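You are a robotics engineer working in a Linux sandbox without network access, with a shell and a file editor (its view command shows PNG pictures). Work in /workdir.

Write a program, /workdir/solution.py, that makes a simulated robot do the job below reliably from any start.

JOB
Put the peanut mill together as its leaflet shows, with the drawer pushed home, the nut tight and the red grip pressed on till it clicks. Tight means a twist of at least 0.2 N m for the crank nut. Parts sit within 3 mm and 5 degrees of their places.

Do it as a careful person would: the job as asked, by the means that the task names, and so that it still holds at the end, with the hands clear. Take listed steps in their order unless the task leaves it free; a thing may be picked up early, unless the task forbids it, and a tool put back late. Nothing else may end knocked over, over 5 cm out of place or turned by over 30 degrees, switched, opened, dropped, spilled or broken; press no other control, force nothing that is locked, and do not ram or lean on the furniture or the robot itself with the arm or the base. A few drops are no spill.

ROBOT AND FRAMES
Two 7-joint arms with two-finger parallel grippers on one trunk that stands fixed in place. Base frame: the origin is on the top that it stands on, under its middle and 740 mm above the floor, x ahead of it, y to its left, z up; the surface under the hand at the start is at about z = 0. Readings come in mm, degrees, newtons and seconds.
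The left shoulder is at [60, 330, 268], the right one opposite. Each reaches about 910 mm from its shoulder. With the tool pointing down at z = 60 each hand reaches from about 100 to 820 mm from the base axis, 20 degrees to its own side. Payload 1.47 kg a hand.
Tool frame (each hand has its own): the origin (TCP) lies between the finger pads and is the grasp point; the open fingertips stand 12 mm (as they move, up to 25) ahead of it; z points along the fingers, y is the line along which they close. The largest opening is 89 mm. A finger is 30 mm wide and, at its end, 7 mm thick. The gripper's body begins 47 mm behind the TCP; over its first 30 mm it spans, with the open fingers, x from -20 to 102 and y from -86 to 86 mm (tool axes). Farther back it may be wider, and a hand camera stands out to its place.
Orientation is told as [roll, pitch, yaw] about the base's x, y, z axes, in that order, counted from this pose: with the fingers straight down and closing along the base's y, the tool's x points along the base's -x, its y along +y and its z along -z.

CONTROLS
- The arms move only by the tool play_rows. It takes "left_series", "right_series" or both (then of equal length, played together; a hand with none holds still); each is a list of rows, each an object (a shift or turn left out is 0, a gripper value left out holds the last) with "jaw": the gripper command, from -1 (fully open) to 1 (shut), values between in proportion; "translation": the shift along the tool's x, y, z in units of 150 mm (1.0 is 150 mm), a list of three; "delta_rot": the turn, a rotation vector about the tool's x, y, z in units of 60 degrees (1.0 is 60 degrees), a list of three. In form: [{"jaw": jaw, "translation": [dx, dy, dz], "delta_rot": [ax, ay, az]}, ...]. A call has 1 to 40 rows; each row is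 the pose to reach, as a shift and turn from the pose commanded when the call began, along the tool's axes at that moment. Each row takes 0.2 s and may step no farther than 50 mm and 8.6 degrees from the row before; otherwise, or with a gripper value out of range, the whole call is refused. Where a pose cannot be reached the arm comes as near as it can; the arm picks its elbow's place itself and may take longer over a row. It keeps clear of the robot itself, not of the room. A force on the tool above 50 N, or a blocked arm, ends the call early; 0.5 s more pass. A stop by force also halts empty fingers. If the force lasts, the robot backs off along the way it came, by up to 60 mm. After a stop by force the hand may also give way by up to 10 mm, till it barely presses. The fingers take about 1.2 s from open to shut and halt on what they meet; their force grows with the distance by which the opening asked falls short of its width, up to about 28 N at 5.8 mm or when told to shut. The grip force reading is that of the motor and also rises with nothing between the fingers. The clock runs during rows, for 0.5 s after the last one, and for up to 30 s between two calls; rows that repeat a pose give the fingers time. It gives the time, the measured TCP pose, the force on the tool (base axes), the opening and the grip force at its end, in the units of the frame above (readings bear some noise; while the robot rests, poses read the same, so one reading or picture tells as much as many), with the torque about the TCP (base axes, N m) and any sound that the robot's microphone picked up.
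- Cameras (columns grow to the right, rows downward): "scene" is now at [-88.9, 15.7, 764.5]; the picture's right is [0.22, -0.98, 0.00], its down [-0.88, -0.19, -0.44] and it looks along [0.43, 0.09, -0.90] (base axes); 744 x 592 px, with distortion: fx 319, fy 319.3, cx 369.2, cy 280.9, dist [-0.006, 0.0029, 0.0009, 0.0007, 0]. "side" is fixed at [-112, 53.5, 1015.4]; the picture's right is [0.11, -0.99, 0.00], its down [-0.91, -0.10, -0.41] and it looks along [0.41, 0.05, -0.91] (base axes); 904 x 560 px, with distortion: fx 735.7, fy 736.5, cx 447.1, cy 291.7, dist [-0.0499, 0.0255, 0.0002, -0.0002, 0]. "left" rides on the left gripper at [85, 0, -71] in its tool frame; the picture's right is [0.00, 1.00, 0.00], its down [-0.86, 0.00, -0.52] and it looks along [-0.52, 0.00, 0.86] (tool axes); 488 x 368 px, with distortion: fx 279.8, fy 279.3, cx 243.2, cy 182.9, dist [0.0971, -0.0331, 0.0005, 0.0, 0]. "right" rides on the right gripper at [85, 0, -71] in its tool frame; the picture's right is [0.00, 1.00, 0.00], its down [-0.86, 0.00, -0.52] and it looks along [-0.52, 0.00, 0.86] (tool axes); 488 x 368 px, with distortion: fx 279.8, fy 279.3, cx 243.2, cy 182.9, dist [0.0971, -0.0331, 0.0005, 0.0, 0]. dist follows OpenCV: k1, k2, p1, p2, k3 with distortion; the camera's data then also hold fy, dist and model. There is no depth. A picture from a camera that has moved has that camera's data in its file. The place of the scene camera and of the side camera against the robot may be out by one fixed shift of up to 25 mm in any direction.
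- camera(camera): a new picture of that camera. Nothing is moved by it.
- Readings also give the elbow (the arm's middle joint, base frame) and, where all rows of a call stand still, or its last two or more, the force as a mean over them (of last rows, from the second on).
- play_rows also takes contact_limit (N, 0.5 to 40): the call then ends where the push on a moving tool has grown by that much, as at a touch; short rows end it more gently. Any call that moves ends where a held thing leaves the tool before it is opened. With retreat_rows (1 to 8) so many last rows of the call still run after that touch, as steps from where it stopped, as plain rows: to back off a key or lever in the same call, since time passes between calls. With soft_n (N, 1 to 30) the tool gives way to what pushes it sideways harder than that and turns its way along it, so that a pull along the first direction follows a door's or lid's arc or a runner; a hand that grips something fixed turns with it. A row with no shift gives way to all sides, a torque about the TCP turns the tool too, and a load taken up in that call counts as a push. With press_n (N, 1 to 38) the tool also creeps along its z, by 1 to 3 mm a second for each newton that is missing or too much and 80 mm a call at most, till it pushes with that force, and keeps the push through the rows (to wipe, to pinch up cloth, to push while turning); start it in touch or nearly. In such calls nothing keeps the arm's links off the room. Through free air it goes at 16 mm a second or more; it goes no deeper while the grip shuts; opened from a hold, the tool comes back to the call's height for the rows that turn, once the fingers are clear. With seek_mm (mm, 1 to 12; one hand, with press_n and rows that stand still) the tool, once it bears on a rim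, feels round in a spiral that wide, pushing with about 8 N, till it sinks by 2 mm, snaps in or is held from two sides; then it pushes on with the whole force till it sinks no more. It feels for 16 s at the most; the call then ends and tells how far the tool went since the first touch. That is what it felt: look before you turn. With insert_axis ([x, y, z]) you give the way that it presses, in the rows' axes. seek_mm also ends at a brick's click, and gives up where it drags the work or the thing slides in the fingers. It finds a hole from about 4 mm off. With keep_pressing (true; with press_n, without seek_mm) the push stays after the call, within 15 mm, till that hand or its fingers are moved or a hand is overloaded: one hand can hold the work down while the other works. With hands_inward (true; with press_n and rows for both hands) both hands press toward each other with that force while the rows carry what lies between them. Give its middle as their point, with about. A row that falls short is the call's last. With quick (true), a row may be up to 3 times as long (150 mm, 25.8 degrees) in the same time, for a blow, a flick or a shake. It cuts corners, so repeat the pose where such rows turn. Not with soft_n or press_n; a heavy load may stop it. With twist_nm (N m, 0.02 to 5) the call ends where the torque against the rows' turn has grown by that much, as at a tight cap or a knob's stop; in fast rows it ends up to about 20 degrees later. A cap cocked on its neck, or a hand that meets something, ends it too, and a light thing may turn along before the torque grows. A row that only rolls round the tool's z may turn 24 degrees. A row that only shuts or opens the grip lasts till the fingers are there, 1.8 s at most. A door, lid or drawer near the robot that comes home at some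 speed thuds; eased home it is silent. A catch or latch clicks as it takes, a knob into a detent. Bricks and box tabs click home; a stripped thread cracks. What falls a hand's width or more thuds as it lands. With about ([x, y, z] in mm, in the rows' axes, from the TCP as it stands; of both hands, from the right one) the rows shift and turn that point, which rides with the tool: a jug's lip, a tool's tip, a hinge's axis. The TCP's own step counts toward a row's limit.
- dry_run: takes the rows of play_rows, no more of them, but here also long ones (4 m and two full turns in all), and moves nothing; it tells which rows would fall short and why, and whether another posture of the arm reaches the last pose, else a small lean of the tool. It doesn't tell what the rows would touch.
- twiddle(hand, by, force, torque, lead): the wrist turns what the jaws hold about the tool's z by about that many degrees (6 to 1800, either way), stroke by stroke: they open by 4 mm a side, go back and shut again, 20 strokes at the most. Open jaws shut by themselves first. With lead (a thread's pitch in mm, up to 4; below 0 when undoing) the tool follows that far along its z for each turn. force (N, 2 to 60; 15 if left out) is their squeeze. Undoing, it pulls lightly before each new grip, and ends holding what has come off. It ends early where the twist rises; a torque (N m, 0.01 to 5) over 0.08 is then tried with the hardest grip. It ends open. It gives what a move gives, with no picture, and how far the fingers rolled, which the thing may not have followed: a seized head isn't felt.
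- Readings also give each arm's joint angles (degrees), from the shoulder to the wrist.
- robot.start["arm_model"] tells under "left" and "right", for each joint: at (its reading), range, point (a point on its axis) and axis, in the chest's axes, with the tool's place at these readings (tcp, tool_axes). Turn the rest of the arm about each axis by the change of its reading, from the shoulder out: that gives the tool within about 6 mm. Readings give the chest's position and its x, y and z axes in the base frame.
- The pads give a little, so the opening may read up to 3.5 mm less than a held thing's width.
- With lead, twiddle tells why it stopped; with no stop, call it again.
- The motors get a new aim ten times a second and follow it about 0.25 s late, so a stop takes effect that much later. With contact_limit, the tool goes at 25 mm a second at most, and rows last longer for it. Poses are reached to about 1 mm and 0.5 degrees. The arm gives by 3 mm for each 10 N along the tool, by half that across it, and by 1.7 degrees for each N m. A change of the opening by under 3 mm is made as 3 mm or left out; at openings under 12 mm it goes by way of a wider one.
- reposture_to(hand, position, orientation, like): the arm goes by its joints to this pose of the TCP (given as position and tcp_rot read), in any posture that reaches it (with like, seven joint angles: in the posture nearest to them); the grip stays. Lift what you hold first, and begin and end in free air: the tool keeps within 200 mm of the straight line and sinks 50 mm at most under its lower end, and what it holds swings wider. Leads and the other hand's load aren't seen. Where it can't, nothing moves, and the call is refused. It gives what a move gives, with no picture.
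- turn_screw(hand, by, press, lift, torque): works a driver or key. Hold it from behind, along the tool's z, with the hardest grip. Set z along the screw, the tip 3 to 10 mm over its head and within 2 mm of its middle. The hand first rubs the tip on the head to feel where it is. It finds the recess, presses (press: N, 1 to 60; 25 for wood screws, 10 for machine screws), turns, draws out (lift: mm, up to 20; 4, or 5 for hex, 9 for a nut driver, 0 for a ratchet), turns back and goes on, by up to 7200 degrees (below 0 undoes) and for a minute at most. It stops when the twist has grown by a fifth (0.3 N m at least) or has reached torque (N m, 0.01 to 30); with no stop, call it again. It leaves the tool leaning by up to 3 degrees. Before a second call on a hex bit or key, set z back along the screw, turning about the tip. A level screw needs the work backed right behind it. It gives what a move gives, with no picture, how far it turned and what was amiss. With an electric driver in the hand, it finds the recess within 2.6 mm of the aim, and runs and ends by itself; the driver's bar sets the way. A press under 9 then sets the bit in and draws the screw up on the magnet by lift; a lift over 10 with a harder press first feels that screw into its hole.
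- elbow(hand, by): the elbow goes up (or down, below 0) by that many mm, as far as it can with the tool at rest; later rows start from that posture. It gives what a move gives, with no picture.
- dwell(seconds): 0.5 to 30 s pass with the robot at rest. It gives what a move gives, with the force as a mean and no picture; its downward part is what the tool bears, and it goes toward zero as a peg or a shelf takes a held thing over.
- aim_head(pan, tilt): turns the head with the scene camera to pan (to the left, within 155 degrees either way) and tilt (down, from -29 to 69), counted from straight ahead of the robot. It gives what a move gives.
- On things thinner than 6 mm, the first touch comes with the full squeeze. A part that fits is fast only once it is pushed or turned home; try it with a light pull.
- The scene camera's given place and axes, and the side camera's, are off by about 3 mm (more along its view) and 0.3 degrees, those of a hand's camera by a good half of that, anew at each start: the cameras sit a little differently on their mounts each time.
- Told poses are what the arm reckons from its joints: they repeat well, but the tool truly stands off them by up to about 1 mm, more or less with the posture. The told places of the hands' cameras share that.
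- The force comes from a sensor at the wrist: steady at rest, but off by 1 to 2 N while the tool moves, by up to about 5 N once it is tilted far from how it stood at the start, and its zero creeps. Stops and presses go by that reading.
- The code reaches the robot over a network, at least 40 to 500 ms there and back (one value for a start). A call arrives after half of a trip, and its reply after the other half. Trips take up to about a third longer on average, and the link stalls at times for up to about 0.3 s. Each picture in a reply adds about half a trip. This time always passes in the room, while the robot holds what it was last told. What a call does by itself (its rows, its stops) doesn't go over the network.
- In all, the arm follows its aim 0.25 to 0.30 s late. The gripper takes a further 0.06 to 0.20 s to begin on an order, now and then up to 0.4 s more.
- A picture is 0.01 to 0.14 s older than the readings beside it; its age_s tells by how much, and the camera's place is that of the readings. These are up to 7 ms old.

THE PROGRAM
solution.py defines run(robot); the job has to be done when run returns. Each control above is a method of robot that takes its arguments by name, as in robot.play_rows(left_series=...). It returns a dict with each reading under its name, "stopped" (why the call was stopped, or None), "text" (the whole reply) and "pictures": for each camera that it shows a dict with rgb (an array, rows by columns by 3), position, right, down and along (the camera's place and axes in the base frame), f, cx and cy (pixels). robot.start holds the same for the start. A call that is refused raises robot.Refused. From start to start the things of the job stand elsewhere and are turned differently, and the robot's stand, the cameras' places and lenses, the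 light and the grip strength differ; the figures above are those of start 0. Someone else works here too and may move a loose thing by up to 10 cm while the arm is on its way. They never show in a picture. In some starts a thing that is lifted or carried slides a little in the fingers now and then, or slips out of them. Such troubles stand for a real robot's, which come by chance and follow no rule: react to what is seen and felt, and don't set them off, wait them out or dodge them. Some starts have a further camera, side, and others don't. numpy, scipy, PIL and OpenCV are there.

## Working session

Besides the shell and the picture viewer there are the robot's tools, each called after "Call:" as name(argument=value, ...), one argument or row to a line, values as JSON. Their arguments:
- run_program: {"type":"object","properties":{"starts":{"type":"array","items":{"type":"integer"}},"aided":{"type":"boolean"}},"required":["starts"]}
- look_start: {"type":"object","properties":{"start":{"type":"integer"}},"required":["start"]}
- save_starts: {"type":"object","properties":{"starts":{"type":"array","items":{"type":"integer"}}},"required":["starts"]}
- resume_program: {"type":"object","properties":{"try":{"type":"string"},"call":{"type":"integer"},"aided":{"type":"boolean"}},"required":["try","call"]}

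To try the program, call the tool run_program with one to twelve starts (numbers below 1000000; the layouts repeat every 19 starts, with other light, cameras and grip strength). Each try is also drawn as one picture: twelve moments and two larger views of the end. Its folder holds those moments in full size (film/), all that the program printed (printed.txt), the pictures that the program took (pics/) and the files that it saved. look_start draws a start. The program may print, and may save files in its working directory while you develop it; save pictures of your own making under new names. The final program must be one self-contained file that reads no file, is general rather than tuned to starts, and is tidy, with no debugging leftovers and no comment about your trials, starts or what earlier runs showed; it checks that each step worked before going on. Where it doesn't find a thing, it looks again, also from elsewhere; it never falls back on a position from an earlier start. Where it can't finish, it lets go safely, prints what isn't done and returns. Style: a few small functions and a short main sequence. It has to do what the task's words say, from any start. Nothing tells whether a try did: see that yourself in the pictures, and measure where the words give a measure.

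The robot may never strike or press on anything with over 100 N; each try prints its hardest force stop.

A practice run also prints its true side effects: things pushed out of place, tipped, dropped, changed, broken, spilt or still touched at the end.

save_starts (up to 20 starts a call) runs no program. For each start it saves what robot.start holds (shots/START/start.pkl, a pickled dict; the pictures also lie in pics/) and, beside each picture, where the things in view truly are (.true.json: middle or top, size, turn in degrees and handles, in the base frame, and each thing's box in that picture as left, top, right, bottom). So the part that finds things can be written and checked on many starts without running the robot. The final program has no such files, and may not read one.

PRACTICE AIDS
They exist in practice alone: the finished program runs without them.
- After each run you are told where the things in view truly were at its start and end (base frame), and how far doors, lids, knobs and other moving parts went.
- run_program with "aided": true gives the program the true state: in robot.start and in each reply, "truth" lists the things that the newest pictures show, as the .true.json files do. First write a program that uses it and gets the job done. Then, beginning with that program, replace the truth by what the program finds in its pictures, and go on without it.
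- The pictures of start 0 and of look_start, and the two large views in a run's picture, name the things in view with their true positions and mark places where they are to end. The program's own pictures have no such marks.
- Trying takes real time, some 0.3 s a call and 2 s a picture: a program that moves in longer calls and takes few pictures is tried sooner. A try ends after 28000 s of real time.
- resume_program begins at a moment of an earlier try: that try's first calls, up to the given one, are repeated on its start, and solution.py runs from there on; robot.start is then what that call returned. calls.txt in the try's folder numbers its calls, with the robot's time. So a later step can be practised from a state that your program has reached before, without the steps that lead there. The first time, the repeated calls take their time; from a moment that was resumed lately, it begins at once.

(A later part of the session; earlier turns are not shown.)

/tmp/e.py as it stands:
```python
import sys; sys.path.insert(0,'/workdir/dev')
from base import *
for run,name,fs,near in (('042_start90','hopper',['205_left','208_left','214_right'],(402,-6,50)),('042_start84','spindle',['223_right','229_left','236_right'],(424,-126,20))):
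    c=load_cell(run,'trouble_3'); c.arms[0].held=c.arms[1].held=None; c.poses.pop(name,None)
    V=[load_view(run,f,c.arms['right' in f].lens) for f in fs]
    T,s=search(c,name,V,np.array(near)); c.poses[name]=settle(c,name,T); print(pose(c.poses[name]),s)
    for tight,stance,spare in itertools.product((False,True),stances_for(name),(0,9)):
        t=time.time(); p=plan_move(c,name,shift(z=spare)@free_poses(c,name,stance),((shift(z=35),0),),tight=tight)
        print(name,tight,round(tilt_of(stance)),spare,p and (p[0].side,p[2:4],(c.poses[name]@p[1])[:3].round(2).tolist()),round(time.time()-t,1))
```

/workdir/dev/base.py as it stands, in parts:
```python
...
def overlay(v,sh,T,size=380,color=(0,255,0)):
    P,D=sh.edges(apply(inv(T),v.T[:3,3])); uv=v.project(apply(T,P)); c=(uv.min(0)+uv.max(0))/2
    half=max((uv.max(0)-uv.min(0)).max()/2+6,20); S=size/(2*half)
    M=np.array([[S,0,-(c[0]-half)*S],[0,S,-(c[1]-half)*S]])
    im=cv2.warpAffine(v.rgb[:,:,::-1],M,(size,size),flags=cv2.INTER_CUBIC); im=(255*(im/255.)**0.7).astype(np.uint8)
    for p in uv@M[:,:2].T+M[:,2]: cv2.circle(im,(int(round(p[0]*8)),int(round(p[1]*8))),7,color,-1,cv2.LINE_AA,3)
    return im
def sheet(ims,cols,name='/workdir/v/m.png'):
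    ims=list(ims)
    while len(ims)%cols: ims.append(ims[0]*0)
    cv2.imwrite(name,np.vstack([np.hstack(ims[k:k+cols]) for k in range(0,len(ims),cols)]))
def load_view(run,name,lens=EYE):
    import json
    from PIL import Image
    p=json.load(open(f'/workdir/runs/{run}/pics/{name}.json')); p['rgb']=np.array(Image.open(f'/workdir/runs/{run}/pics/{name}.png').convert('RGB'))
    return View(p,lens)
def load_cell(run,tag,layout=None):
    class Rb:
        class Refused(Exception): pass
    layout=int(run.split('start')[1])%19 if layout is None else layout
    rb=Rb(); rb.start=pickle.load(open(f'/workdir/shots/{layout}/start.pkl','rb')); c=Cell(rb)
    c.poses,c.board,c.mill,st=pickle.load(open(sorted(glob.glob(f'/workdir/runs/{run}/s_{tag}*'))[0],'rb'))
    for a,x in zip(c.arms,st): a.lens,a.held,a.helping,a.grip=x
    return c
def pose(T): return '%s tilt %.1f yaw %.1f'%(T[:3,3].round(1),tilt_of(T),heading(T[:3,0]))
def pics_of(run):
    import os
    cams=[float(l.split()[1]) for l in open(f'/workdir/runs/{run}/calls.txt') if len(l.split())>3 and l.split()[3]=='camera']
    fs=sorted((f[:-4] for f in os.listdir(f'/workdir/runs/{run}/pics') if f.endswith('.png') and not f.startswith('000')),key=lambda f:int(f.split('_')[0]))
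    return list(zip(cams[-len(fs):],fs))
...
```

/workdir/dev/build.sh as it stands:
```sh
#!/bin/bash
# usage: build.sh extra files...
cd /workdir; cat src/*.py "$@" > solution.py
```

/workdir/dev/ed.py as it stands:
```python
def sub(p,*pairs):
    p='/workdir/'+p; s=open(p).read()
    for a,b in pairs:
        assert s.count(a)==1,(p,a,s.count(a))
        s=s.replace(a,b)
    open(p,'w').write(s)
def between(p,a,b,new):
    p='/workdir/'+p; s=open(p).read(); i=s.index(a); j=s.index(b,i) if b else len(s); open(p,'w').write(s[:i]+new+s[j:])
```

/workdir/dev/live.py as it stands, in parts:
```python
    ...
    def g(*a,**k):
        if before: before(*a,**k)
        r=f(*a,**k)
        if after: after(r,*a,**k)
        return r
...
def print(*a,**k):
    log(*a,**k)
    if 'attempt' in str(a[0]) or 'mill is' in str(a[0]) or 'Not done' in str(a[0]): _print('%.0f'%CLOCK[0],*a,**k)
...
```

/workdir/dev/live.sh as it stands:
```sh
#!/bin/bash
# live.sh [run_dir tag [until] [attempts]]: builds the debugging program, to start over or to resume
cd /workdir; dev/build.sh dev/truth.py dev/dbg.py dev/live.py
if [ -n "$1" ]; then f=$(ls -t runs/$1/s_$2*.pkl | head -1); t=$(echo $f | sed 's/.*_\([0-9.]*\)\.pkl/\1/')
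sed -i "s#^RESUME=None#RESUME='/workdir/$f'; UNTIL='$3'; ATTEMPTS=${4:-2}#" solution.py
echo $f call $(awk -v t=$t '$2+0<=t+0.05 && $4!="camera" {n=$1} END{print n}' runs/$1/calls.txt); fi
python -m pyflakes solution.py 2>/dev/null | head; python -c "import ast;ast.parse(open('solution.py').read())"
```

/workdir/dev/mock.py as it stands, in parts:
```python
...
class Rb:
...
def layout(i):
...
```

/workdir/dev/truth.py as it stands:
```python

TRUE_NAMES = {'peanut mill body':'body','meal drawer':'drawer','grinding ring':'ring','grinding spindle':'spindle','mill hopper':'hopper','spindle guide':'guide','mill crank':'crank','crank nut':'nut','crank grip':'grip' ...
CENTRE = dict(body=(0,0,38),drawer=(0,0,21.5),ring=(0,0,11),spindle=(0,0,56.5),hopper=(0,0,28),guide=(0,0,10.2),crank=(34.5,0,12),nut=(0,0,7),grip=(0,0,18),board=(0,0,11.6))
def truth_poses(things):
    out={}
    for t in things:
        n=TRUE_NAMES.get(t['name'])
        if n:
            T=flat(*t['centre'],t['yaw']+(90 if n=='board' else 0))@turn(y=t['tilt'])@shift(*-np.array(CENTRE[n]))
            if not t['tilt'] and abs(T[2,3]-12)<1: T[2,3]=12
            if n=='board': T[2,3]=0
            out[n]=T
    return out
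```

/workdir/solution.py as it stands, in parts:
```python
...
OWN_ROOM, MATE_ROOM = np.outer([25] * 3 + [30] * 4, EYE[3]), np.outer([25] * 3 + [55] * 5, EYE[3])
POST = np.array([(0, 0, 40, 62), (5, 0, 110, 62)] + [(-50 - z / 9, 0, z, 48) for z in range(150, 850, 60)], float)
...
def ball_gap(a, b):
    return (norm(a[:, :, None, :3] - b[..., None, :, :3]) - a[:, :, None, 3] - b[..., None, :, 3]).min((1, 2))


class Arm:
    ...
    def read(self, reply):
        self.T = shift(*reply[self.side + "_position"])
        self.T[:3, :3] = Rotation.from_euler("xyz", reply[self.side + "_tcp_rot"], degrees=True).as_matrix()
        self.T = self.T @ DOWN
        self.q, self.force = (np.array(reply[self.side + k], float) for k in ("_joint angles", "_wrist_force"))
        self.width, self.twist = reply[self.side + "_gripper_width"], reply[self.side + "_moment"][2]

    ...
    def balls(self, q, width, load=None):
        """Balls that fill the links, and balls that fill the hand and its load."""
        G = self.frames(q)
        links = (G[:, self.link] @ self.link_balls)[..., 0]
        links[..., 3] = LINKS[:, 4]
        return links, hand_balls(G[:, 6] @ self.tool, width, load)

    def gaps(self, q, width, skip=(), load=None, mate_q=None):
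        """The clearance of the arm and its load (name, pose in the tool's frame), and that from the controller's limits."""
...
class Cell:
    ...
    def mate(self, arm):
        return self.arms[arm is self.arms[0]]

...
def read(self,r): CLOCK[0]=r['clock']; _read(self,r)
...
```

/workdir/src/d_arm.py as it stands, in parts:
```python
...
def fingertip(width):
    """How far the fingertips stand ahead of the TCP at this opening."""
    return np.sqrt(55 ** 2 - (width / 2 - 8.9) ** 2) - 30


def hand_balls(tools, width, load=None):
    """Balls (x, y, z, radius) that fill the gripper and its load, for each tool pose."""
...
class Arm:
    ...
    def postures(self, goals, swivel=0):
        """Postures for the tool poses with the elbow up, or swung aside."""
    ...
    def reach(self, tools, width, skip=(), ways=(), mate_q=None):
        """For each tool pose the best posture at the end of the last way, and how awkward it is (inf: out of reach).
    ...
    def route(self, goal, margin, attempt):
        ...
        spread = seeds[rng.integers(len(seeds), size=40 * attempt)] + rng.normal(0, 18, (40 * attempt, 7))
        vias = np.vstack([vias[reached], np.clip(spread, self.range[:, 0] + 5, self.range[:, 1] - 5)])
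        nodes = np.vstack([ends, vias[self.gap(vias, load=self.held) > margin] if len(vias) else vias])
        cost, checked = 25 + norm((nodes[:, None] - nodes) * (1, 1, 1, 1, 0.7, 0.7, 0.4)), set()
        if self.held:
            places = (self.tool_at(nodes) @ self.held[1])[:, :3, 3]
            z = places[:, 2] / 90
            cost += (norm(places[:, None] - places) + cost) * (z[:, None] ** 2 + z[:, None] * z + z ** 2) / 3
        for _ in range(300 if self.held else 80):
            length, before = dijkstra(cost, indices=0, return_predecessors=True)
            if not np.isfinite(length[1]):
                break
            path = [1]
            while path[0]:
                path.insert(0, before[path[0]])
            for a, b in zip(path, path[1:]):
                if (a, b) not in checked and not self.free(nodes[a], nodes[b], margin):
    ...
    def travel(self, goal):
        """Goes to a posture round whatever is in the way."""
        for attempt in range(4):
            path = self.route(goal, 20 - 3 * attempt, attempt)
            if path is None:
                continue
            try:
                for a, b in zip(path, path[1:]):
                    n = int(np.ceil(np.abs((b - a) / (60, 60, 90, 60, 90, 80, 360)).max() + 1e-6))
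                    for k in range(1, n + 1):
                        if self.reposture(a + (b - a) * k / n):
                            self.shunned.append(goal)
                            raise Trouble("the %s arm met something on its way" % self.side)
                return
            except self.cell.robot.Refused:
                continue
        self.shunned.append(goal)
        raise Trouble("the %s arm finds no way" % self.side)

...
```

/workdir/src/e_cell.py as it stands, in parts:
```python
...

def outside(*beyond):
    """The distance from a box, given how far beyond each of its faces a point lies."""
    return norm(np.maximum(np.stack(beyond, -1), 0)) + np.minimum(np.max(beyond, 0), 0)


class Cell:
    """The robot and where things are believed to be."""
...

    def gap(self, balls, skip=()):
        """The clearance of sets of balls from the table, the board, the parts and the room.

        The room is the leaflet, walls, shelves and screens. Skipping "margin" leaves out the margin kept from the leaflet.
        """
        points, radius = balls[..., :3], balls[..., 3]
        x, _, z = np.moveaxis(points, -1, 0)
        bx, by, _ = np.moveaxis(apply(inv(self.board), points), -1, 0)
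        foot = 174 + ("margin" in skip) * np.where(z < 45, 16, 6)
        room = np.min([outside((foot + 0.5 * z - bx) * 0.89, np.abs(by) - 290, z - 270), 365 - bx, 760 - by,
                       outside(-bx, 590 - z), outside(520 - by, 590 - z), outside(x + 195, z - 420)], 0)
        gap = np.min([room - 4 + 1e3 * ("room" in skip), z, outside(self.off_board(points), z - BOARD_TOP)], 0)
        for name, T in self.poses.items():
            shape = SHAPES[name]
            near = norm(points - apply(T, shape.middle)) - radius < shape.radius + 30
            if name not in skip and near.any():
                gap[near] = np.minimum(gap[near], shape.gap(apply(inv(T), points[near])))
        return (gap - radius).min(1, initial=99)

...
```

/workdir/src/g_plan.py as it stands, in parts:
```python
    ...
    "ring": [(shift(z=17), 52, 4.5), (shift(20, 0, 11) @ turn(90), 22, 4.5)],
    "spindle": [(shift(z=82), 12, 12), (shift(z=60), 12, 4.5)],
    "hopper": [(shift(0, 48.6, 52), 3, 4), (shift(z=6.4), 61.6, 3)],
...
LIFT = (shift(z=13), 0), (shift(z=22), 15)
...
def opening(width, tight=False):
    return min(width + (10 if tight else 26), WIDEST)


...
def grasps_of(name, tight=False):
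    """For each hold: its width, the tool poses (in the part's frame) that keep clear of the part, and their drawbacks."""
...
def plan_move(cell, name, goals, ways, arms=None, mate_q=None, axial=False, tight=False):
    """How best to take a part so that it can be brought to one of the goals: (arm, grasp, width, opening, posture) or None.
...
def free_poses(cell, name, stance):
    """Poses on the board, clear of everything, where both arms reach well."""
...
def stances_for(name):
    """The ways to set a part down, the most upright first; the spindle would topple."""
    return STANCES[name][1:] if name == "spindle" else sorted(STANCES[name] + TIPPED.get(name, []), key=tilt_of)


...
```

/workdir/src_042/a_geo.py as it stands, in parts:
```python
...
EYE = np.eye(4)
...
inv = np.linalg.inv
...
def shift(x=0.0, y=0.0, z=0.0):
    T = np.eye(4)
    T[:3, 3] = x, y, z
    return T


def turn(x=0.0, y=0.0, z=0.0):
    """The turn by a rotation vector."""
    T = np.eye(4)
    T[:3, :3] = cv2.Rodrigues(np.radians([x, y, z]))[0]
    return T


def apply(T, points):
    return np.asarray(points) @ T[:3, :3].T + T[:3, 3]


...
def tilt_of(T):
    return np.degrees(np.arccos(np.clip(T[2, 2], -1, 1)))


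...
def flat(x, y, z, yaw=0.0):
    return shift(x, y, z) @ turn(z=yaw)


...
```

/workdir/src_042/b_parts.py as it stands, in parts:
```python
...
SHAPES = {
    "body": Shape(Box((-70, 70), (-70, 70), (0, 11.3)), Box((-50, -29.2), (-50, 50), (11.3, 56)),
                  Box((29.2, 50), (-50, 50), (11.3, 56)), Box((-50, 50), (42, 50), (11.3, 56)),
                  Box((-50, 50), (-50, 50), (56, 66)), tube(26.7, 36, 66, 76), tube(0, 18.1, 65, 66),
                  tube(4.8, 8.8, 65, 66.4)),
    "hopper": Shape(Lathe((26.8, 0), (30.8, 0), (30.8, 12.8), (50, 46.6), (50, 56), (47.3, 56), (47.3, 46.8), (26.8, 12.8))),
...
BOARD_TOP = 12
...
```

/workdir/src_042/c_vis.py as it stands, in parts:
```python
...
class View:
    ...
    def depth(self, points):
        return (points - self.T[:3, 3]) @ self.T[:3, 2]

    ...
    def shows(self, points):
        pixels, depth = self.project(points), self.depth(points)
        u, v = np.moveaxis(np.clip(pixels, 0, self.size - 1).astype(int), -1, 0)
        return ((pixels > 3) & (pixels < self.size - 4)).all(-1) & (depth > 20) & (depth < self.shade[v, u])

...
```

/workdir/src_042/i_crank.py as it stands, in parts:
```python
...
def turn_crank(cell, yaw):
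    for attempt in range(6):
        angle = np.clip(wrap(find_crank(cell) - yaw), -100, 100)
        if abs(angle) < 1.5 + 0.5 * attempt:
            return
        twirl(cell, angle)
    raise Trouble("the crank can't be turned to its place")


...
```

```bash
cd /workdir/dev; cat > /tmp/f.py <<'E'
import sys; sys.path.insert(0,'/workdir/dev')
from base import *
c=load_cell('042_start84','trouble_3'); c.arms[0].held=c.arms[1].held=None; name='spindle'
c.poses[name]=flat(540.4,-181,28.3,-91.2)@turn(y=97)
print({n:apply(inv(c.board),T[:3,3]).round() for n,T in c.poses.items()})
for width,grasps,dr in grasps_of(name,True):
    tools=c.poses[name]@grasps
    ok=np.flatnonzero((np.abs(tools[:,2,1])<.5)&(tools[:,2,2]<-.3))
    B=hand_balls(tools[ok],opening(width,True)); g=c.gap(B,(name,'margin'))
    for k in np.argsort(-g)[:5]:
        each=c.gap(B[k][:,None],(name,'margin')); j=each.argmin()
        print(g[k].round(1),tools[ok[k]][2,:3].round(2),j,apply(inv(c.board),B[k][j,:3]).round(),B[k][j,3], c.gap(B[k][None],(name,'room')).round(1))
    for arm in c.arms:
      k=ok[g>1.5]
      print([np.isfinite(arm.reach(tools[k],opening(width,True),(name,'margin'),w)[1]).sum() for w in ((),LIFT,(*LIFT,(EYE,60)))],len(k))
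E
python /tmp/f.py
```

```text
{'body': array([ 44., -37.,  12.]), 'hopper': array([118., 311.,  12.]), 'guide': array([ 84., 154.,  12.]), 'crank': array([  55., -329.,   12.]), 'stand': array([  89., -200.,   12.]), 'grip': array([-254., -240.,   11.]), 'nut': array([ -49., -342.,   12.]), 'drawer': array([ 41., -56.,  24.]), 'ring': array([ 44., -36.,  78.]), 'spindle': array([ 173., -187.,   28.])}
-4.3 [ 0.92  0.   -0.39] 16 [ 168. -382.   30.] 22.0 [-4.3]
-4.5 [ 0.91 -0.17 -0.38] 16 [ 173. -382.   29.] 22.0 [-4.5]
-5.6 [ 0.79  0.   -0.62] 71 [ 157. -264.   10.] 3.5 [-5.6]
-6.5 [ 0.91  0.17 -0.38] 71 [ 158. -261.    9.] 3.5 [-6.5]
-7.9 [ 0.78  0.17 -0.6 ] 71 [ 158. -263.    8.] 3.5 [-7.9]
[np.int64(0), np.int64(0), np.int64(0)] 0
[np.int64(0), np.int64(0), np.int64(0)] 0
1.3 [ 0.12  0.17 -0.98] 71 [ 157. -250.   17.] 3.5 [1.3]
1.3 [-0.12 -0.17 -0.98] 34 [ 157. -250.   17.] 3.5 [1.3]
1.3 [-0.14  0.17 -0.98] 75 [ 158. -243.   17.] 3.5 [1.3]
1.3 [ 0.14 -0.17 -0.98] 30 [ 158. -243.   17.] 3.5 [1.3]
0.5 [-0.37 -0.17 -0.91] 34 [ 157. -249.   16.] 3.5 [0.5]
[np.int64(0), np.int64(0), np.int64(0)] 0
[np.int64(0), np.int64(0), np.int64(0)] 0
```

```bash
cd /workdir/dev; python - <<'E'
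from ed import *
sub('src/e_cell.py',
('''Skipping "margin" leaves out the margin kept from the leaflet.''','''Skipping "margin" lets the balls graze the board and the leaflet's foot.'''),
('''        foot = 174 + ("margin" in skip) * np.where(z < 45, 16, 6)
''','''        graze = "margin" in skip
        foot = 174 + graze * np.where(z < 45, 14, 4)
'''),
('''z - BOARD_TOP)], 0)
''','''z - BOARD_TOP)], 0) + 2 * graze
'''))
sub('src/g_plan.py',('''(shift(z=60), 12, 4.5)],''','''(shift(z=60), 12, 4.5), (shift(z=54), 12, 2.5)],'''))
E
python /tmp/e.py | grep spindle; sed -n 1,80p mock.py
```

```text
spindle False 97 0 None 0.2
spindle False 97 9 None 0.0
spindle True 97 0 ('left', (12, 22), [[-0.02, -0.99, 0.17, 537.51], [-0.99, -0.0, -0.12, -132.59], [0.12, -0.17, -0.98, 44.56]]) 3.7
spindle True 97 9 ('left', (12, 22), [[-0.06, -0.99, 0.16, 537.87], [-0.93, -0.0, -0.38, -121.2], [0.37, -0.17, -0.91, 42.53]]) 0.7
"""kinematic mock: checks the planning on the layouts"""
import base,json,os,traceback
from base import *
class Rb:
    class Refused(Exception): pass
def layout(i):
    st=pickle.load(open(f'/workdir/shots/{i}/start.pkl','rb')); TP={}
    for f in glob.glob(f'/workdir/shots/{i}/pics/*.true.json'): TP.update(truth_poses(json.load(open(f))['things']))
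    for j in (i,i+19):
        if os.path.exists(f'/workdir/v/det{j}.pkl'):
            b,res=pickle.load(open(f'/workdir/v/det{j}.pkl','rb')); TP.setdefault('board',b)
            for n,r in res.items():
                if n=='stand' and r[1]>.28 or n!='stand' and (n not in TP or tilt_of(TP[n])>3): TP[n]=r[0]
    return st,TP
LOG=[]; EXP=[0,0,0]
def call(self,control,**k):
    self.cell.heard+='snap'; r={'stopped':None,'text':'click',self.side+'_moment':[0,0,0]}
    if control=='reposture_to':
        a=np.linspace(self.q,k['like'],12); self.q=np.array(k['like'])
        if self.held:
            p=(self.tool_at(a)@self.held[1])[:,:3,3]; d=norm(np.diff(p,axis=0)); EXP[0]+=d.sum(); EXP[1]+=d[p[1:,2]>100].sum(); EXP[2]+=1
    if control=='play_rows':
        rows=k[self.side+'_series'] if len([x for x in k if 'series' in x])==1 else [{}]; T0=self.T
        if 'jaw' in rows[-1]:
            self.width=(1-rows[-1]['jaw'])/2*WIDEST
            if self.width<1: self.width=getattr(self,'expect',27.5)
        else:
            for row in rows[3::4]+rows[-1:]:
                G=T0@shift(*np.array(row.get('translation',[0,0,0]))*150)@turn(*np.array(row.get('delta_rot',[0,0,0]))*60)
                q,ok=self.solve(G[None],self.q[None],30); self.q=q[0]
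                if not ok[0] or abs(self.q[6])>175: LOG.append('SHORT(%s)'%self.q.round()); break
        self.twist=.35*(abs(rows[-1].get('delta_rot',[0,0,0])[2]*60-8)<.01)
        if k.get('twist_nm') and abs(rows[-1]['delta_rot'][2])>.7: r['stopped']='twist' if k.get('press_n') else None; r[self.side+'_moment']=[0,0,.3]
    self.T=self.tool_at(self.q)[0]
    return r
Arm.call=call; Arm.dry_run=lambda s,g,*a:LOG.append('[room%.0f]'%r) or '' if a[0]<99 and (r:=s.gaps(s.solve(g[None],s.q[None])[0],s.width)[1][0])<10 else ''; Cell.look=lambda c,a:None
base.match=lambda cell,name,T,views,doubt,blur=3:(T,.6)
_low=base.sink
base.sink=lambda arm:arm.line(shift(z=SEATS[arm.held[0]][1]-height(arm))@arm.T)
base.fit=lambda shape,T,*a,**k:(T,.6,100)
base.check_hold=lambda *a:None
_take=base.clasp
def take(cell,name,arm,g,w,q):
    arm.expect=w; LOG.append('%s:%s%.0f/%.0f'%(name[:3],arm.side[0],tilt_of(cell.poses[name]@g@DOWN),tilt_of(g@DOWN))); _take(cell,name,arm,g,w,q); arm.expect=27.5
base.clasp=take
_sd=base.set_down
def sd(cell,arm,goals):
    n=arm.held[0]; _sd(cell,arm,goals); T=cell.poses[n]; T=cell.poses[n]=shift(z=12-apply(T,SHAPES[n].points)[:,2].min())@T; LOG.append('t%.0f'%tilt_of(T))
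    if n in TIPPED and 20<tilt_of(T)<78: cell.poses[n]=flat(*T[:2,3],12,heading(T[:,0]))
    LOG.append('>(%.0f,%.0f)'%tuple(cell.poses[n][:2,3]))
base.set_down=sd
_lg=base.let_go
def lg(cell,arm):
    n=arm.held[0]; _lg(cell,arm)
    if n in SEATS and norm((cell.poses[n]-seat(cell,n,0))[:3,3])<12: cell.poses[n][2,3]=12+SEATS[n][1]
base.let_go=lg
_p=base.push
base.push=lambda *a:_p(*a)+4
_rp=base.roomy_pose
def rp(c):
    T=_rp(c); m=inv(c.poses['body'])@T
    if not np.allclose(m,EYE): LOG.append('body+%.0fmm%.0f'%(norm(m[:3,3]),turn_of(m)[2]))
    return T
base.roomy_pose=rp
_t=base.team
def team(cell,yaws):
    p=_t(cell,yaws); LOG.append('team%s'%('%.0f%s'%(p[0],p[1].side[0]) if p else None)); return p
base.team=team
if __name__=='__main__':
  for i in map(int,sys.argv[1:]):
    st,TP=layout(i); rb=Rb(); rb.start=st; c=Cell(rb); c.board=TP.pop('board'); c.poses=TP; c.mill=['body']; LOG.clear(); t=time.time()
    for a in c.arms: a.line(shift(-20,0,235-a.T[2,3])@a.T)
    try:
        for n,f in list(STEPS.items())[1:]: check_mill(c); f(c,n); c.mill.append(n)
        point_crank(c,None)
        for a in c.arms: a.park()
    except Trouble as e: LOG.append('FAIL %s in %s'%(e,[f.name for f in traceback.extract_tb(e.__traceback__)][1:]))
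    print(i,*LOG,round(time.time()-t),np.round(EXP),flush=True); EXP[:]=0,0,0
```

```bash
cd /workdir/dev; sed -i 's/def take(cell,name,arm,g,w,q):/def take(cell,name,arm,g,w,j,q):/; s/_take(cell,name,arm,g,w,q)/_take(cell,name,arm,g,w,j,q)/' mock.py; (python mock.py 0 1 2 3 5 6 7 8 9 > /tmp/m1.txt 2>&1 &) ; python mock.py 10 11 12 13 14 15 16 17 18 > /tmp/m2.txt 2>&1; sleep 20; cat /tmp/m1.txt /tmp/m2.txt | cut -c1-260; cd ..; dev/live.sh 042_start84 trouble_338 spindle 4
```

```text
0 rin:l0/0 t0 >(228,-83) dra:r0/0 rin:l0/0 spi:r7/90 hop:l0/0 gui:l0/0 team300r cra:l0/0 team300r nut:l0/0 team300r team-60r gri:l60/90 [room5] t82 >(296,-159) gri:l22/60 28 [2736. 1564.   19.]
1 gri:l8/90 t82 >(198,-83) dra:r0/0 rin:l15/15 spi:l0/0 hop:l0/0 gui:l0/0 team290r cra:l0/0 team290r nut:l0/0 team290r team-70r gri:l7/75 30 [2856. 1872.   22.]
2 dra:r0/0 rin:l30/30 t0 >(310,120) rin:l0/0 spi:l0/0 hop:l0/0 gui:l0/0 team300r cra:l0/0 team300r nut:l0/0 team300r team-60r gri:l8/90 32 [2963. 1675.   24.]
3 dra:r0/0 rin:l0/0 spi:l0/0 hop:l0/0 gui:l0/0 team60l cra:l0/0 team60l nut:r0/0 team60l team60l gri:r30/30 25 [2588. 1580.   19.]
5 dra:r0/0 [room5] rin:l0/0 spi:l0/0 hop:l0/0 gui:l0/0 team300r cra:l0/0 team300r nut:l0/0 team300r team-60r gri:l7/75 22 [2505. 1525.   18.]
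6 body+14mm0 bod:l0/0 dra:r0/0 rin:l0/0 spi:l0/0 hop:l0/0 gui:l0/0 team60l cra:l0/0 team60l nut:r0/0 team60l team60l gri:r8/90 [room-7] FAIL the right arm finds no way in ['fit_grip', 'go_above', 'go', 'travel'] 27 [2782. 1986.   20.]
7 dra:r0/0 rin:l0/0 spi:l0/0 hop:l0/0 gui:l0/0 team300r cra:r0/0 team60l nut:r0/0 team60l team60l gri:l8/90 t82 >(251,-91) gri:r7/75 27 [2807. 1803.   21.]
8 dra:r0/0 rin:r18/0 spi:r7/90 hop:l15/15 gui:l0/0 team290r cra:r0/0 team70l nut:r0/0 team70l team70l gri:r37/45 23 [3306. 2092.   22.]
9 dra:l0/0 rin:l0/0 spi:r0/0 hop:l0/0 gui:l0/0 team300r cra:r0/0 team60l nut:r0/0 team60l team60l gri:r37/114 t82 >(325,-159) gri:r22/60 24 [2914. 1570.   24.]
10 rin:r0/0 t0 >(350,-150) dra:r0/0 rin:l0/0 spi:l0/0 [room10] hop:l0/0 gui:l0/0 team300r cra:l0/0 team300r nut:l0/0 team300r team-60r gri:l22/60 28 [2663. 1498.   25.]
11 dra:r0/0 rin:r0/0 spi:r0/0 hop:l0/0 gui:l0/0 team300r cra:l0/0 t0 >(459,133) cra:l0/0 team300r nut:l30/30 team300r team-60r gri:l22/60 26 [2972. 1845.   21.]
12 dra:l0/0 rin:l8/15 spi:l0/0 hop:l0/0 gui:l0/0 team60l cra:r0/0 team60l nut:r0/0 team60l team60l gri:r7/75 25 [2527. 1470.   20.]
13 body+20mm8 bod:r0/0 dra:r0/0 rin:l15/15 spi:r0/0 hop:l15/15 gui:r0/0 team60l cra:r0/0 team60l nut:r0/0 team60l team60l gri:r7/75 32 [3393. 2446.   22.]
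14 dra:l0/0 rin:l0/0 spi:r0/0 hop:l0/0 gui:l0/0 team290r cra:l0/0 team290r nut:l0/0 team290r team-70r gri:l52/30 28 [3020. 2089.   20.]
15 dra:r0/0 rin:l0/0 spi:r0/0 hop:r0/0 gui:l0/0 team290r cra:r0/0 team290r nut:l0/0 team290r team-70r gri:l15/15 26 [3002. 1798.   21.]
16 gri:r8/90 t82 >(416,-11) dra:l0/0 rin:l29/15 spi:l0/0 hop:l0/0 gui:r15/15 FAIL the right arm finds no way in ['stack', 'fetch', 'take', 'take', 'clasp', 'go', 'travel'] 22 [1396.  771.   14.]
17 body+30mm8 bod:l0/0 dra:r0/0 rin:l15/15 spi:l0/0 hop:l0/0 gui:l0/0 team300r cra:l0/0 team300r nut:l0/0 [room10] team300r team-60r gri:l7/75 25 [2656. 1852.   15.]
18 dra:r0/0 rin:l15/15 spi:l0/0 hop:l0/0 gui:l0/0 team300r cra:l0/0 team300r nut:l15/15 team300r team-60r gri:l22/60 23 [2727. 1689.   18.]
runs/042_start84/s_trouble_338.2.pkl call 175
```

```bash
cd /workdir; grep -n "^RESUME" solution.py; cat > /tmp/g.py <<'E'
import sys; sys.path.insert(0,'/workdir/dev')
import mock
from mock import *
_tr=Arm.travel
def tr(self,goal):
    try: _tr(self,goal)
    except Trouble:
        m=self.cell.mate(self)
        print(self.side,self.q.round(),goal.round(),'mate',m.q.round(),[np.round(self.gaps(q,self.width),1).ravel() for q in (self.q,goal)])
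        for s in np.linspace(0,1,11):
            q=self.q+(goal-self.q)*s; l,h=self.balls(q,self.width); ml,mh=m.balls(m.q,m.width)
            print(round(s,1),np.round(self.gaps(q,self.width),1).ravel(),'bracket: room',self.cell.gap(l[:,-3:]).round(),'own',ball_gap(l[:,-3:],l[:,:7]+OWN_ROOM).round(),'mate',ball_gap(l[:,-3:],ml[:,:8]+MATE_ROOM).round(),'post',ball_gap(l[:,-3:],POST).round(), 'their bracket',ball_gap(np.concatenate([l[:,5:],h],1),ml[0,-3:]).round())
        raise
Arm.travel=tr
src=open('/workdir/dev/mock.py').read().split("if __name__=='__main__':\n")[1]
exec('if 1:\n'+src)
E
python /tmp/g.py 6 16
```

```text
1873:RESUME='/workdir/runs/042_start84/s_trouble_338.2.pkl'; UNTIL='spindle'; ATTEMPTS=4
right [   9.   30.   -1.  115.   72.  102. -147.] [ 48.   2.  -0. 110.   0.  68. -12.] mate [   8.   33.   -0.  120.   70.  100. -155.] [array([26. , 36.8]), array([23.8, 36.8])]
0.0 [26.  36.8] bracket: room [38.] own [37.] mate [502.] post [423.] their bracket [382.]
0.1 [-1.2 36.8] bracket: room [25.] own [37.] mate [485.] post [410.] their bracket [378.]
0.2 [-9.6 36.8] bracket: room [17.] own [37.] mate [469.] post [398.] their bracket [349.]
0.3 [-10.6  36.8] bracket: room [15.] own [37.] mate [455.] post [385.] their bracket [326.]
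0.4 [-8.  36.8] bracket: room [20.] own [37.] mate [443.] post [373.] their bracket [310.]
0.5 [-6.2 36.8] bracket: room [30.] own [37.] mate [434.] post [363.] their bracket [299.]
0.6 [-7.  36.8] bracket: room [44.] own [37.] mate [428.] post [353.] their bracket [288.]
0.7 [-5.5 36.8] bracket: room [61.] own [37.] mate [424.] post [341.] their bracket [276.]
0.8 [ 4.  36.8] bracket: room [78.] own [37.] mate [424.] post [326.] their bracket [258.]
0.9 [-0.7 36.8] bracket: room [96.] own [37.] mate [426.] post [314.] their bracket [235.]
1.0 [23.8 36.8] bracket: room [99.] own [37.] mate [430.] post [303.] their bracket [206.]
6 body+14mm0 bod:l0/0 dra:r0/0 rin:l0/0 spi:l0/0 hop:l0/0 gui:l0/0 team60l cra:l0/0 team60l nut:r0/0 team60l team60l gri:r8/90 [room-7] FAIL the right arm finds no way in ['fit_grip', 'go_above', 'go', 'tr', 'travel'] 29 [2782. 1986.   20.]
right [ -45.  -20.    0.  145.    0.   55. -120.] [ 46.  62.  49.  59. -30.  68. -65.] mate [-25. -20.   0. 145.   0.  55. 120.] [array([88.5, 36.8]), array([35.7, 20.7])]
0.0 [88.5 36.8] bracket: room [99.] own [37.] mate [492.] post [259.] their bracket [547.]
0.1 [39.1 36.8] bracket: room [99.] own [37.] mate [531.] post [309.] their bracket [572.]
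0.2 [16.1 36.8] bracket: room [95.] own [37.] mate [556.] post [351.] their bracket [589.]
0.3 [-2.9 36.8] bracket: room [38.] own [37.] mate [569.] post [382.] their bracket [597.]
0.4 [-15.7  36.8] bracket: room [-10.] own [37.] mate [562.] post [403.] their bracket [593.]
0.5 [-59.   36.8] bracket: room [-19.] own [37.] mate [537.] post [412.] their bracket [579.]
0.6 [-40.4  36.8] bracket: room [7.] own [37.] mate [504.] post [408.] their bracket [519.]
0.7 [ 3.7 36.8] bracket: room [38.] own [37.] mate [462.] post [393.] their bracket [438.]
0.8 [45.6 36.7] bracket: room [73.] own [37.] mate [409.] post [366.] their bracket [362.]
0.9 [68.6 36.7] bracket: room [99.] own [37.] mate [345.] post [316.] their bracket [296.]
1.0 [35.7 20.7] bracket: room [99.] own [37.] mate [278.] post [253.] their bracket [248.]
16 gri:r8/90 t82 >(416,-11) dra:l0/0 rin:l29/15 spi:l0/0 hop:l0/0 gui:r15/15 FAIL the right arm finds no way in ['stack', 'fetch', 'take', 'take', 'clasp', 'go', 'tr', 'travel'] 23 [1396.  771.   14.]
```

Call:
resume_program(
  try="042_start84",
  call=175,
  aided=true,
)

```text
start 84: the program ran to its end; ended at 604 s after 116 calls; force stops 0; side effects: none; picture: runs/045_start84/film.png
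truly, at the start (base frame, mm): peanut mill body middle [412.0, -31.0, 50.0], turned -11.0 degrees; meal drawer middle [307.0, 238.0, 34.0], turned 146.0 degrees; grinding ring middle [176.0, 81.0, 18.0], turned 90.0 degrees; grinding spindle middle [511.0, -119.0, 22.0], turned 136.0 degrees; mill hopper middle [485.0, 317.0, 40.0], turned 100.0 degrees; spindle guide middle [451.0, 160.0, 22.0], turned -90.0 degrees; mill crank middle [429.0, -291.0, 24.0], turned 79.0 degrees; crank nut middle [318.0, -336.0, 19.0], turned -147.0 degrees; crank grip middle [117.0, -218.0, 13.0], turned -43.0 degrees; peanut mill board middle [366.0, 5.0, 12.0], turned -90.0 degrees; new year tray board middle [560.0, -153.0, 626.0], turned -90.0 degrees; peanut mill leaflet middle [642.0, 1.0, 133.0], turned -90.0 degrees; new year tray middle [580.0, -135.0, 643.0], turned -90.0 degrees
truly, at the end (base frame, mm): peanut mill body middle [412.0, -31.0, 50.0], turned -11.0 degrees; meal drawer middle [409.0, -51.0, 46.0], turned -11.0 degrees; grinding ring middle [412.0, -31.0, 89.0], turned -144.0 degrees; grinding spindle middle [547.0, -125.0, 14.0], turned 11.0 degrees; mill hopper middle [485.0, 317.0, 40.0], turned 100.0 degrees; spindle guide middle [451.0, 160.0, 22.0], turned -90.0 degrees; mill crank middle [429.0, -291.0, 24.0], turned 79.0 degrees; crank nut middle [318.0, -336.0, 19.0], turned -147.0 degrees; crank grip middle [117.0, -218.0, 13.0], turned -43.0 degrees; peanut mill leaflet middle [649.0, 2.0, 133.0], turned -89.0 degrees; peanut mill board middle [366.0, 5.0, 12.0], turned -90.0 degrees
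543 spindle, attempt 1: the fingers missed the spindle
579 spindle, attempt 2: no hand can take the spindle in a way that suits its place
596 spindle, attempt 3: no hand can take the spindle in a way that suits its place
603 spindle, attempt 4: no hand can take the spindle in a way that suits its place
```

```bash
cd /workdir; cut -c1-170 runs/045_start84/log.txt; ls runs/045_start84 | tr '\n' ' '; tail -30 runs/045_start84/calls.txt | cut -c1-120 | head -5
```

```text
345   confirm body 0.24 [ 1.2 -0.6 -0. ]
345 look_round body
361  -> True [412.66 -30.9   12.  ] tilt 0.0 yaw -11.1
370   confirm spindle 0.05 [-0.2  0.4  0. ]
370 look_round spindle
395 search spindle 0.18
395  -> False False
395 survey
457 search hopper 0.41
457 search guide 0.51
457 search crank 0.50
457 search spindle 0.25
457 look_round spindle
511 search spindle 0.22
511  -> True [ 543.42 -181.03   28.54] tilt 97.5 yaw -84.6
511 search stand 0.39
511 search grip 0.38
511 search nut 0.58
511 clasp spindle right tilt 13/105 [ 543.42 -181.03   28.54] tilt 97.5 yaw -84.6
533   confirm spindle 0.29 [-0.5  0.8  0.1]
543 STOP right play_rows stopped in row 1 (right hand): the held thing left the tool; the commanded pose is now the measured one
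543 spindle, attempt 1: the fingers missed the spindle
555   confirm body 0.52 [-0.4  0.5 -0. ]
557   confirm spindle 0.11 [ 1.7  1.2 -0.1]
557 look_round spindle
579 search spindle 0.25
579  -> True [ 549.82 -180.17   24.85] tilt 103.3 yaw -29.3
579 clear_round spindle
579 spindle, attempt 2: no hand can take the spindle in a way that suits its place
593   confirm body 0.51 [ 0.1 -0.  -0. ]
596   confirm spindle 0.33 [-0.7  0.1  0.1]
596 clear_round spindle
596 spindle, attempt 3: no hand can take the spindle in a way that suits its place
600   confirm body 0.58 [-0.2 -0.2 -0. ]
603   confirm spindle 0.29 [-0.2 -0.1  0. ]
603 clear_round spindle
603 spindle, attempt 4: no hand can take the spindle in a way that suits its place
603 DONE spindle False real 541
603  TRUE body (412 -31 12.0 t0 y-11) drawer(1 -20 12.5 t0 y-0) ring(0 0 66.0 t0 y-133) spindle(99 -87 13.7 t102 y-158)
calls.txt film film.png log.txt o000_body_345.jpg o001_spindle_370.jpg o002_spindle_557.jpg pics printed.txt s_spindle_603.0.pkl s_trouble_338.2.pkl s_trouble_543.0.pkl s_trouble_579.0.pkl s_trouble_595.7.pkl solution.py 262 552.3 s play_rows
263 554.6 s reposture_to
264 554.8 s camera
265 557.3 s reposture_to
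266 557.4 s camera
```

```bash
cd /workdir; awk '$2+0>528 && $2+0<553' runs/045_start84/calls.txt | cut -c1-200; cat > /tmp/h.py <<'E'
import sys; sys.path.insert(0,'/workdir/dev')
from base import *
run='045_start84'; c=load_cell(run,'trouble_543'); c2=load_cell(run,'trouble_595'); ims=[]
for t,f in pics_of(run):
    v=load_view(run,f,c.arms['right' in f].lens)
    T=(c if t<540 else c2).poses['spindle']
    if (470<t<540 or t>556) and v.shows(apply(T,SHAPES['spindle'].hull)).mean()>.9 and v.depth(T[:3,3])<330:
        im=overlay(v,SHAPES['spindle'],T,330); cv2.putText(im,'%.0f'%t,(5,20),0,.7,(0,0,255),2); ims.append(im)
print(len(ims)); sheet(ims[:8],4)
E
python /tmp/h.py
```

```text
249 533.4 s reposture_to
250 533.5 s camera
251 535.7 s play_rows
252 535.8 s dry_run
253 537.4 s play_rows
254 539.1 s play_rows
255 541.1 s play_rows
256 543.0 s play_rows
257 544.7 s play_rows
258 545.9 s play_rows
259 546.9 s play_rows
260 548.6 s play_rows
261 550.2 s play_rows
262 552.3 s play_rows
10
```

View /workdir/v/m.png

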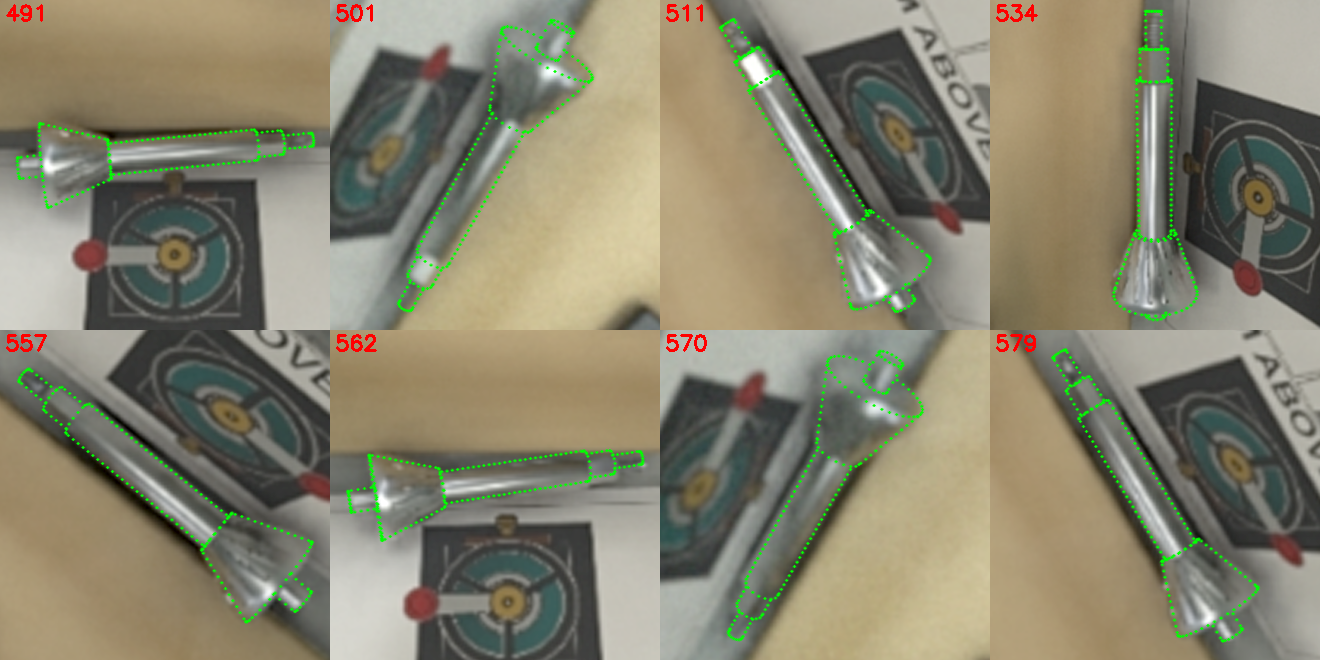

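```bash
cd /workdir/dev; python - <<'E'
from ed import *
sub('src/g_plan.py',('''(shift(z=54), 12, 2.5)],''','''(shift(z=0.3), 8, 4.5)],'''))
sub('src/e_cell.py',
('''        foot = 174 + graze * np.where(z < 45, 14, 4)
''','''        foot = self.leaflet_behind(skip[0]) + 5 if graze else LEAFLET
'''),
('''    def gap(self, balls, skip=()):''','''    def leaflet_behind(self, name):
        """How far behind the board's middle the leaflet's foot must be, with that part lying in front of it."""
        x, y, z = apply(inv(self.board) @ self.poses[name], SHAPES[name].points).T
        return min((x - 0.5 * z)[np.abs(y) < 200].max(initial=LEAFLET), LEAFLET + 40)

    def gap(self, balls, skip=()):'''),
('''def outside(*beyond):''','''# The leaflet leans back from a foot that is at least this far behind the board's middle.
LEAFLET = 174


def outside(*beyond):'''),
('''Skipping "margin" lets the balls graze the board and the leaflet's foot.''','''With (part, "margin") skipped, the balls may graze the board and leaflet.'''))
E
cat > /tmp/e.py <<'E'
import sys; sys.path.insert(0,'/workdir/dev')
from base import *
name='spindle'
for tag in 'trouble_543','trouble_595':
    c=load_cell('045_start84',tag); print(pose(c.poses[name]),c.leaflet_behind(name))
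    for tight,stance,spare in itertools.product((False,True),stances_for(name),(0,9)):
        t=time.time(); p=plan_move(c,name,shift(z=spare)@free_poses(c,name,stance),((shift(z=35),0),),tight=tight)
        print(name,tight,round(tilt_of(stance)),spare,p and (p[0].side,p[2:4],(c.poses[name]@p[1])[2,:].round(2).tolist(),apply(p[1],(0,0,fingertip(p[2]))).round(1)),round(time.time()-t,1))
import mock
st,TP=mock.layout(16); rb=mock.Rb(); rb.start=st; c=Cell(rb); c.board=TP.pop('board'); c.poses=TP; print(pose(TP['guide']),c.board[:3,3]); a=c.arms[0]
w,g,d=grasps_of('guide')[0]; tools=TP['guide']@g; tools=tools[tools[:,2,2]<-.95]
for sw in 0,50,-50,25,-25:
    q,ok=a.postures(tools@shift(z=-60),sw); l,h=a.balls(q[ok],88); print(sw,ok.sum(),q[ok][0].round(),a.gaps(q[ok],88)[0].max().round(),c.gap(l[:,-3:]).max().round(),c.gap(l[:,5:-3]).max().round(),a.gaps(q[ok],88)[1].max().round())
E
python /tmp/e.py
```

```text
[ 543.  -180.3   29.5] tilt 97.5 yaw -84.6 178.65539566500834
spindle False 97 0 None 0.3
spindle False 97 9 None 0.0
spindle True 97 0 None 0.8
spindle True 97 9 None 0.1
[ 549.1 -180.1   24.9] tilt 103.2 yaw -29.1 187.50970147490887
spindle False 97 0 None 0.0
spindle False 97 9 None 0.0
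spindle True 97 0 None 0.0
spindle True 97 9 None 0.0
[224. 358.  12.] tilt 0.0 yaw -1.0 [311.  70.   0.]
0 14 [ -15.  -39.   -0.  169.    4.   65. -168.] 65.0 99.0 74.0 21.0
50 14 [-60. -54.  48. 167.  37.  77. 162.] 41.0 99.0 99.0 29.0
-50 13 [  28.  -54.  -48.  168.  -31.   73. -137.] 63.0 94.0 69.0 30.0
25 13 [-20. -46.  25. 171.  10.  65. 140.] 81.0 99.0 94.0 24.0
-25 13 [   7.  -42.  -25.  169.  -12.   66. -154.] 63.0 76.0 78.0 25.0
```

```bash
cd /workdir/dev; python - <<'E'
from ed import *
sub('src/d_arm.py',('''        for attempt in range(4):
            path''','''        for attempt in range(6):
            path'''),('''for _ in range(300 if self.held else 80):''','''for _ in range(300):'''))
E
(python /tmp/g.py 6 16 > /tmp/g.txt 2>&1 &); cat > /tmp/f.py <<'E'
import sys; sys.path.insert(0,'/workdir/dev')
from base import *
name='spindle'
for tag in 'trouble_543','trouble_595':
  c=load_cell('045_start84',tag)
  for width,grasps,dr in grasps_of(name,True)[1:]:
    tools=c.poses[name]@grasps
    ok=np.flatnonzero((np.abs(tools[:,2,1])<.5)&(tools[:,2,2]<-.3))
    B=hand_balls(tools[ok],opening(width,True)); g=c.gap(B,(name,'margin'))
    for k in np.argsort(-g)[:4]:
        each=c.gap(B[k][:,None],(name,'margin')); j=each.argmin()
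        print(width,g[k].round(1),tools[ok[k]][2,:3].round(2),j,apply(inv(c.board),B[k][j,:3]).round(),B[k][j,3], c.gap(B[k][None],(name,'room')).round(1),dr[ok[k]])
    for arm in c.arms:
      k=ok[g>1.5]
      print([int(np.isfinite(arm.reach(tools[k],opening(width,True),(name,'margin'),w)[1]).sum()) for w in ((),LIFT,(*LIFT,(EYE,60)))],len(k))
E
python /tmp/f.py; sleep 45; cut -c1-250 /tmp/g.txt
```

```text
12 1.6 [ 0.11  0.35 -0.93] 71 [ 160. -132.   15.] 3.5 [-0.4] 2.0
12 1.6 [-0.11 -0.35 -0.93] 34 [ 160. -132.   15.] 3.5 [-0.4] 2.0
12 1.5 [ 0.13 -0.35 -0.93] 30 [ 160. -125.   15.] 3.5 [-0.5] 2.0
12 1.5 [-0.13  0.35 -0.93] 75 [ 160. -125.   15.] 3.5 [-0.5] 2.0
[4, 4, 4] 4
[4, 4, 4] 4
8 -6.2 [-0.74 -0.35 -0.58] 75 [ 194. -196.   18.] 3.5 [-5.8] 9.0
8 -6.2 [ 0.74  0.35 -0.58] 30 [ 194. -196.   18.] 3.5 [-3.3] 9.0
8 -11.9 [ 0.78  0.18 -0.6 ] 9 [ 216. -258.   65.] 10.0 [-4.5] 9.0
8 -11.9 [-0.78 -0.18 -0.6 ] 10 [ 216. -258.   65.] 10.0 [-7.4] 9.0
[0, 0, 0] 0
[0, 0, 0] 0
12 -5.1 [ 0.03  0.01 -1.  ] 22 [ 223. -120.   77.] 10.0 [-5.8] 2.0
12 -5.1 [-0.03 -0.01 -1.  ] 63 [ 223. -120.   77.] 10.0 [-5.8] 2.0
12 -5.1 [-0.23  0.01 -0.97] 22 [ 223. -119.   77.] 10.0 [-6.5] 2.0
12 -5.1 [ 0.23 -0.01 -0.97] 63 [ 223. -119.   77.] 10.0 [-6.5] 2.0
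[0, 0, 0] 0
[0, 0, 0] 0
8 -5.4 [ 0.68  0.34 -0.65] 30 [ 200. -197.   15.] 3.5 [-0.5] 9.0
8 -5.4 [-0.68 -0.34 -0.65] 75 [ 200. -197.   15.] 3.5 [-0.5] 9.0
8 -5.6 [-0.61 -0.49 -0.62] 75 [ 202. -196.   18.] 3.5 [-2.7] 9.0
8 -5.6 [ 0.61  0.49 -0.62] 30 [ 202. -196.   18.] 3.5 [-2.7] 9.0
[0, 0, 0] 0
[0, 0, 0] 0
6 body+14mm0 bod:l0/0 dra:r0/0 rin:l0/0 spi:l0/0 hop:l0/0 gui:l0/0 team60l cra:l0/0 team60l nut:r0/0 team60l team60l gri:r8/90 [room-7] 31 [2782. 1986.   20.]
```

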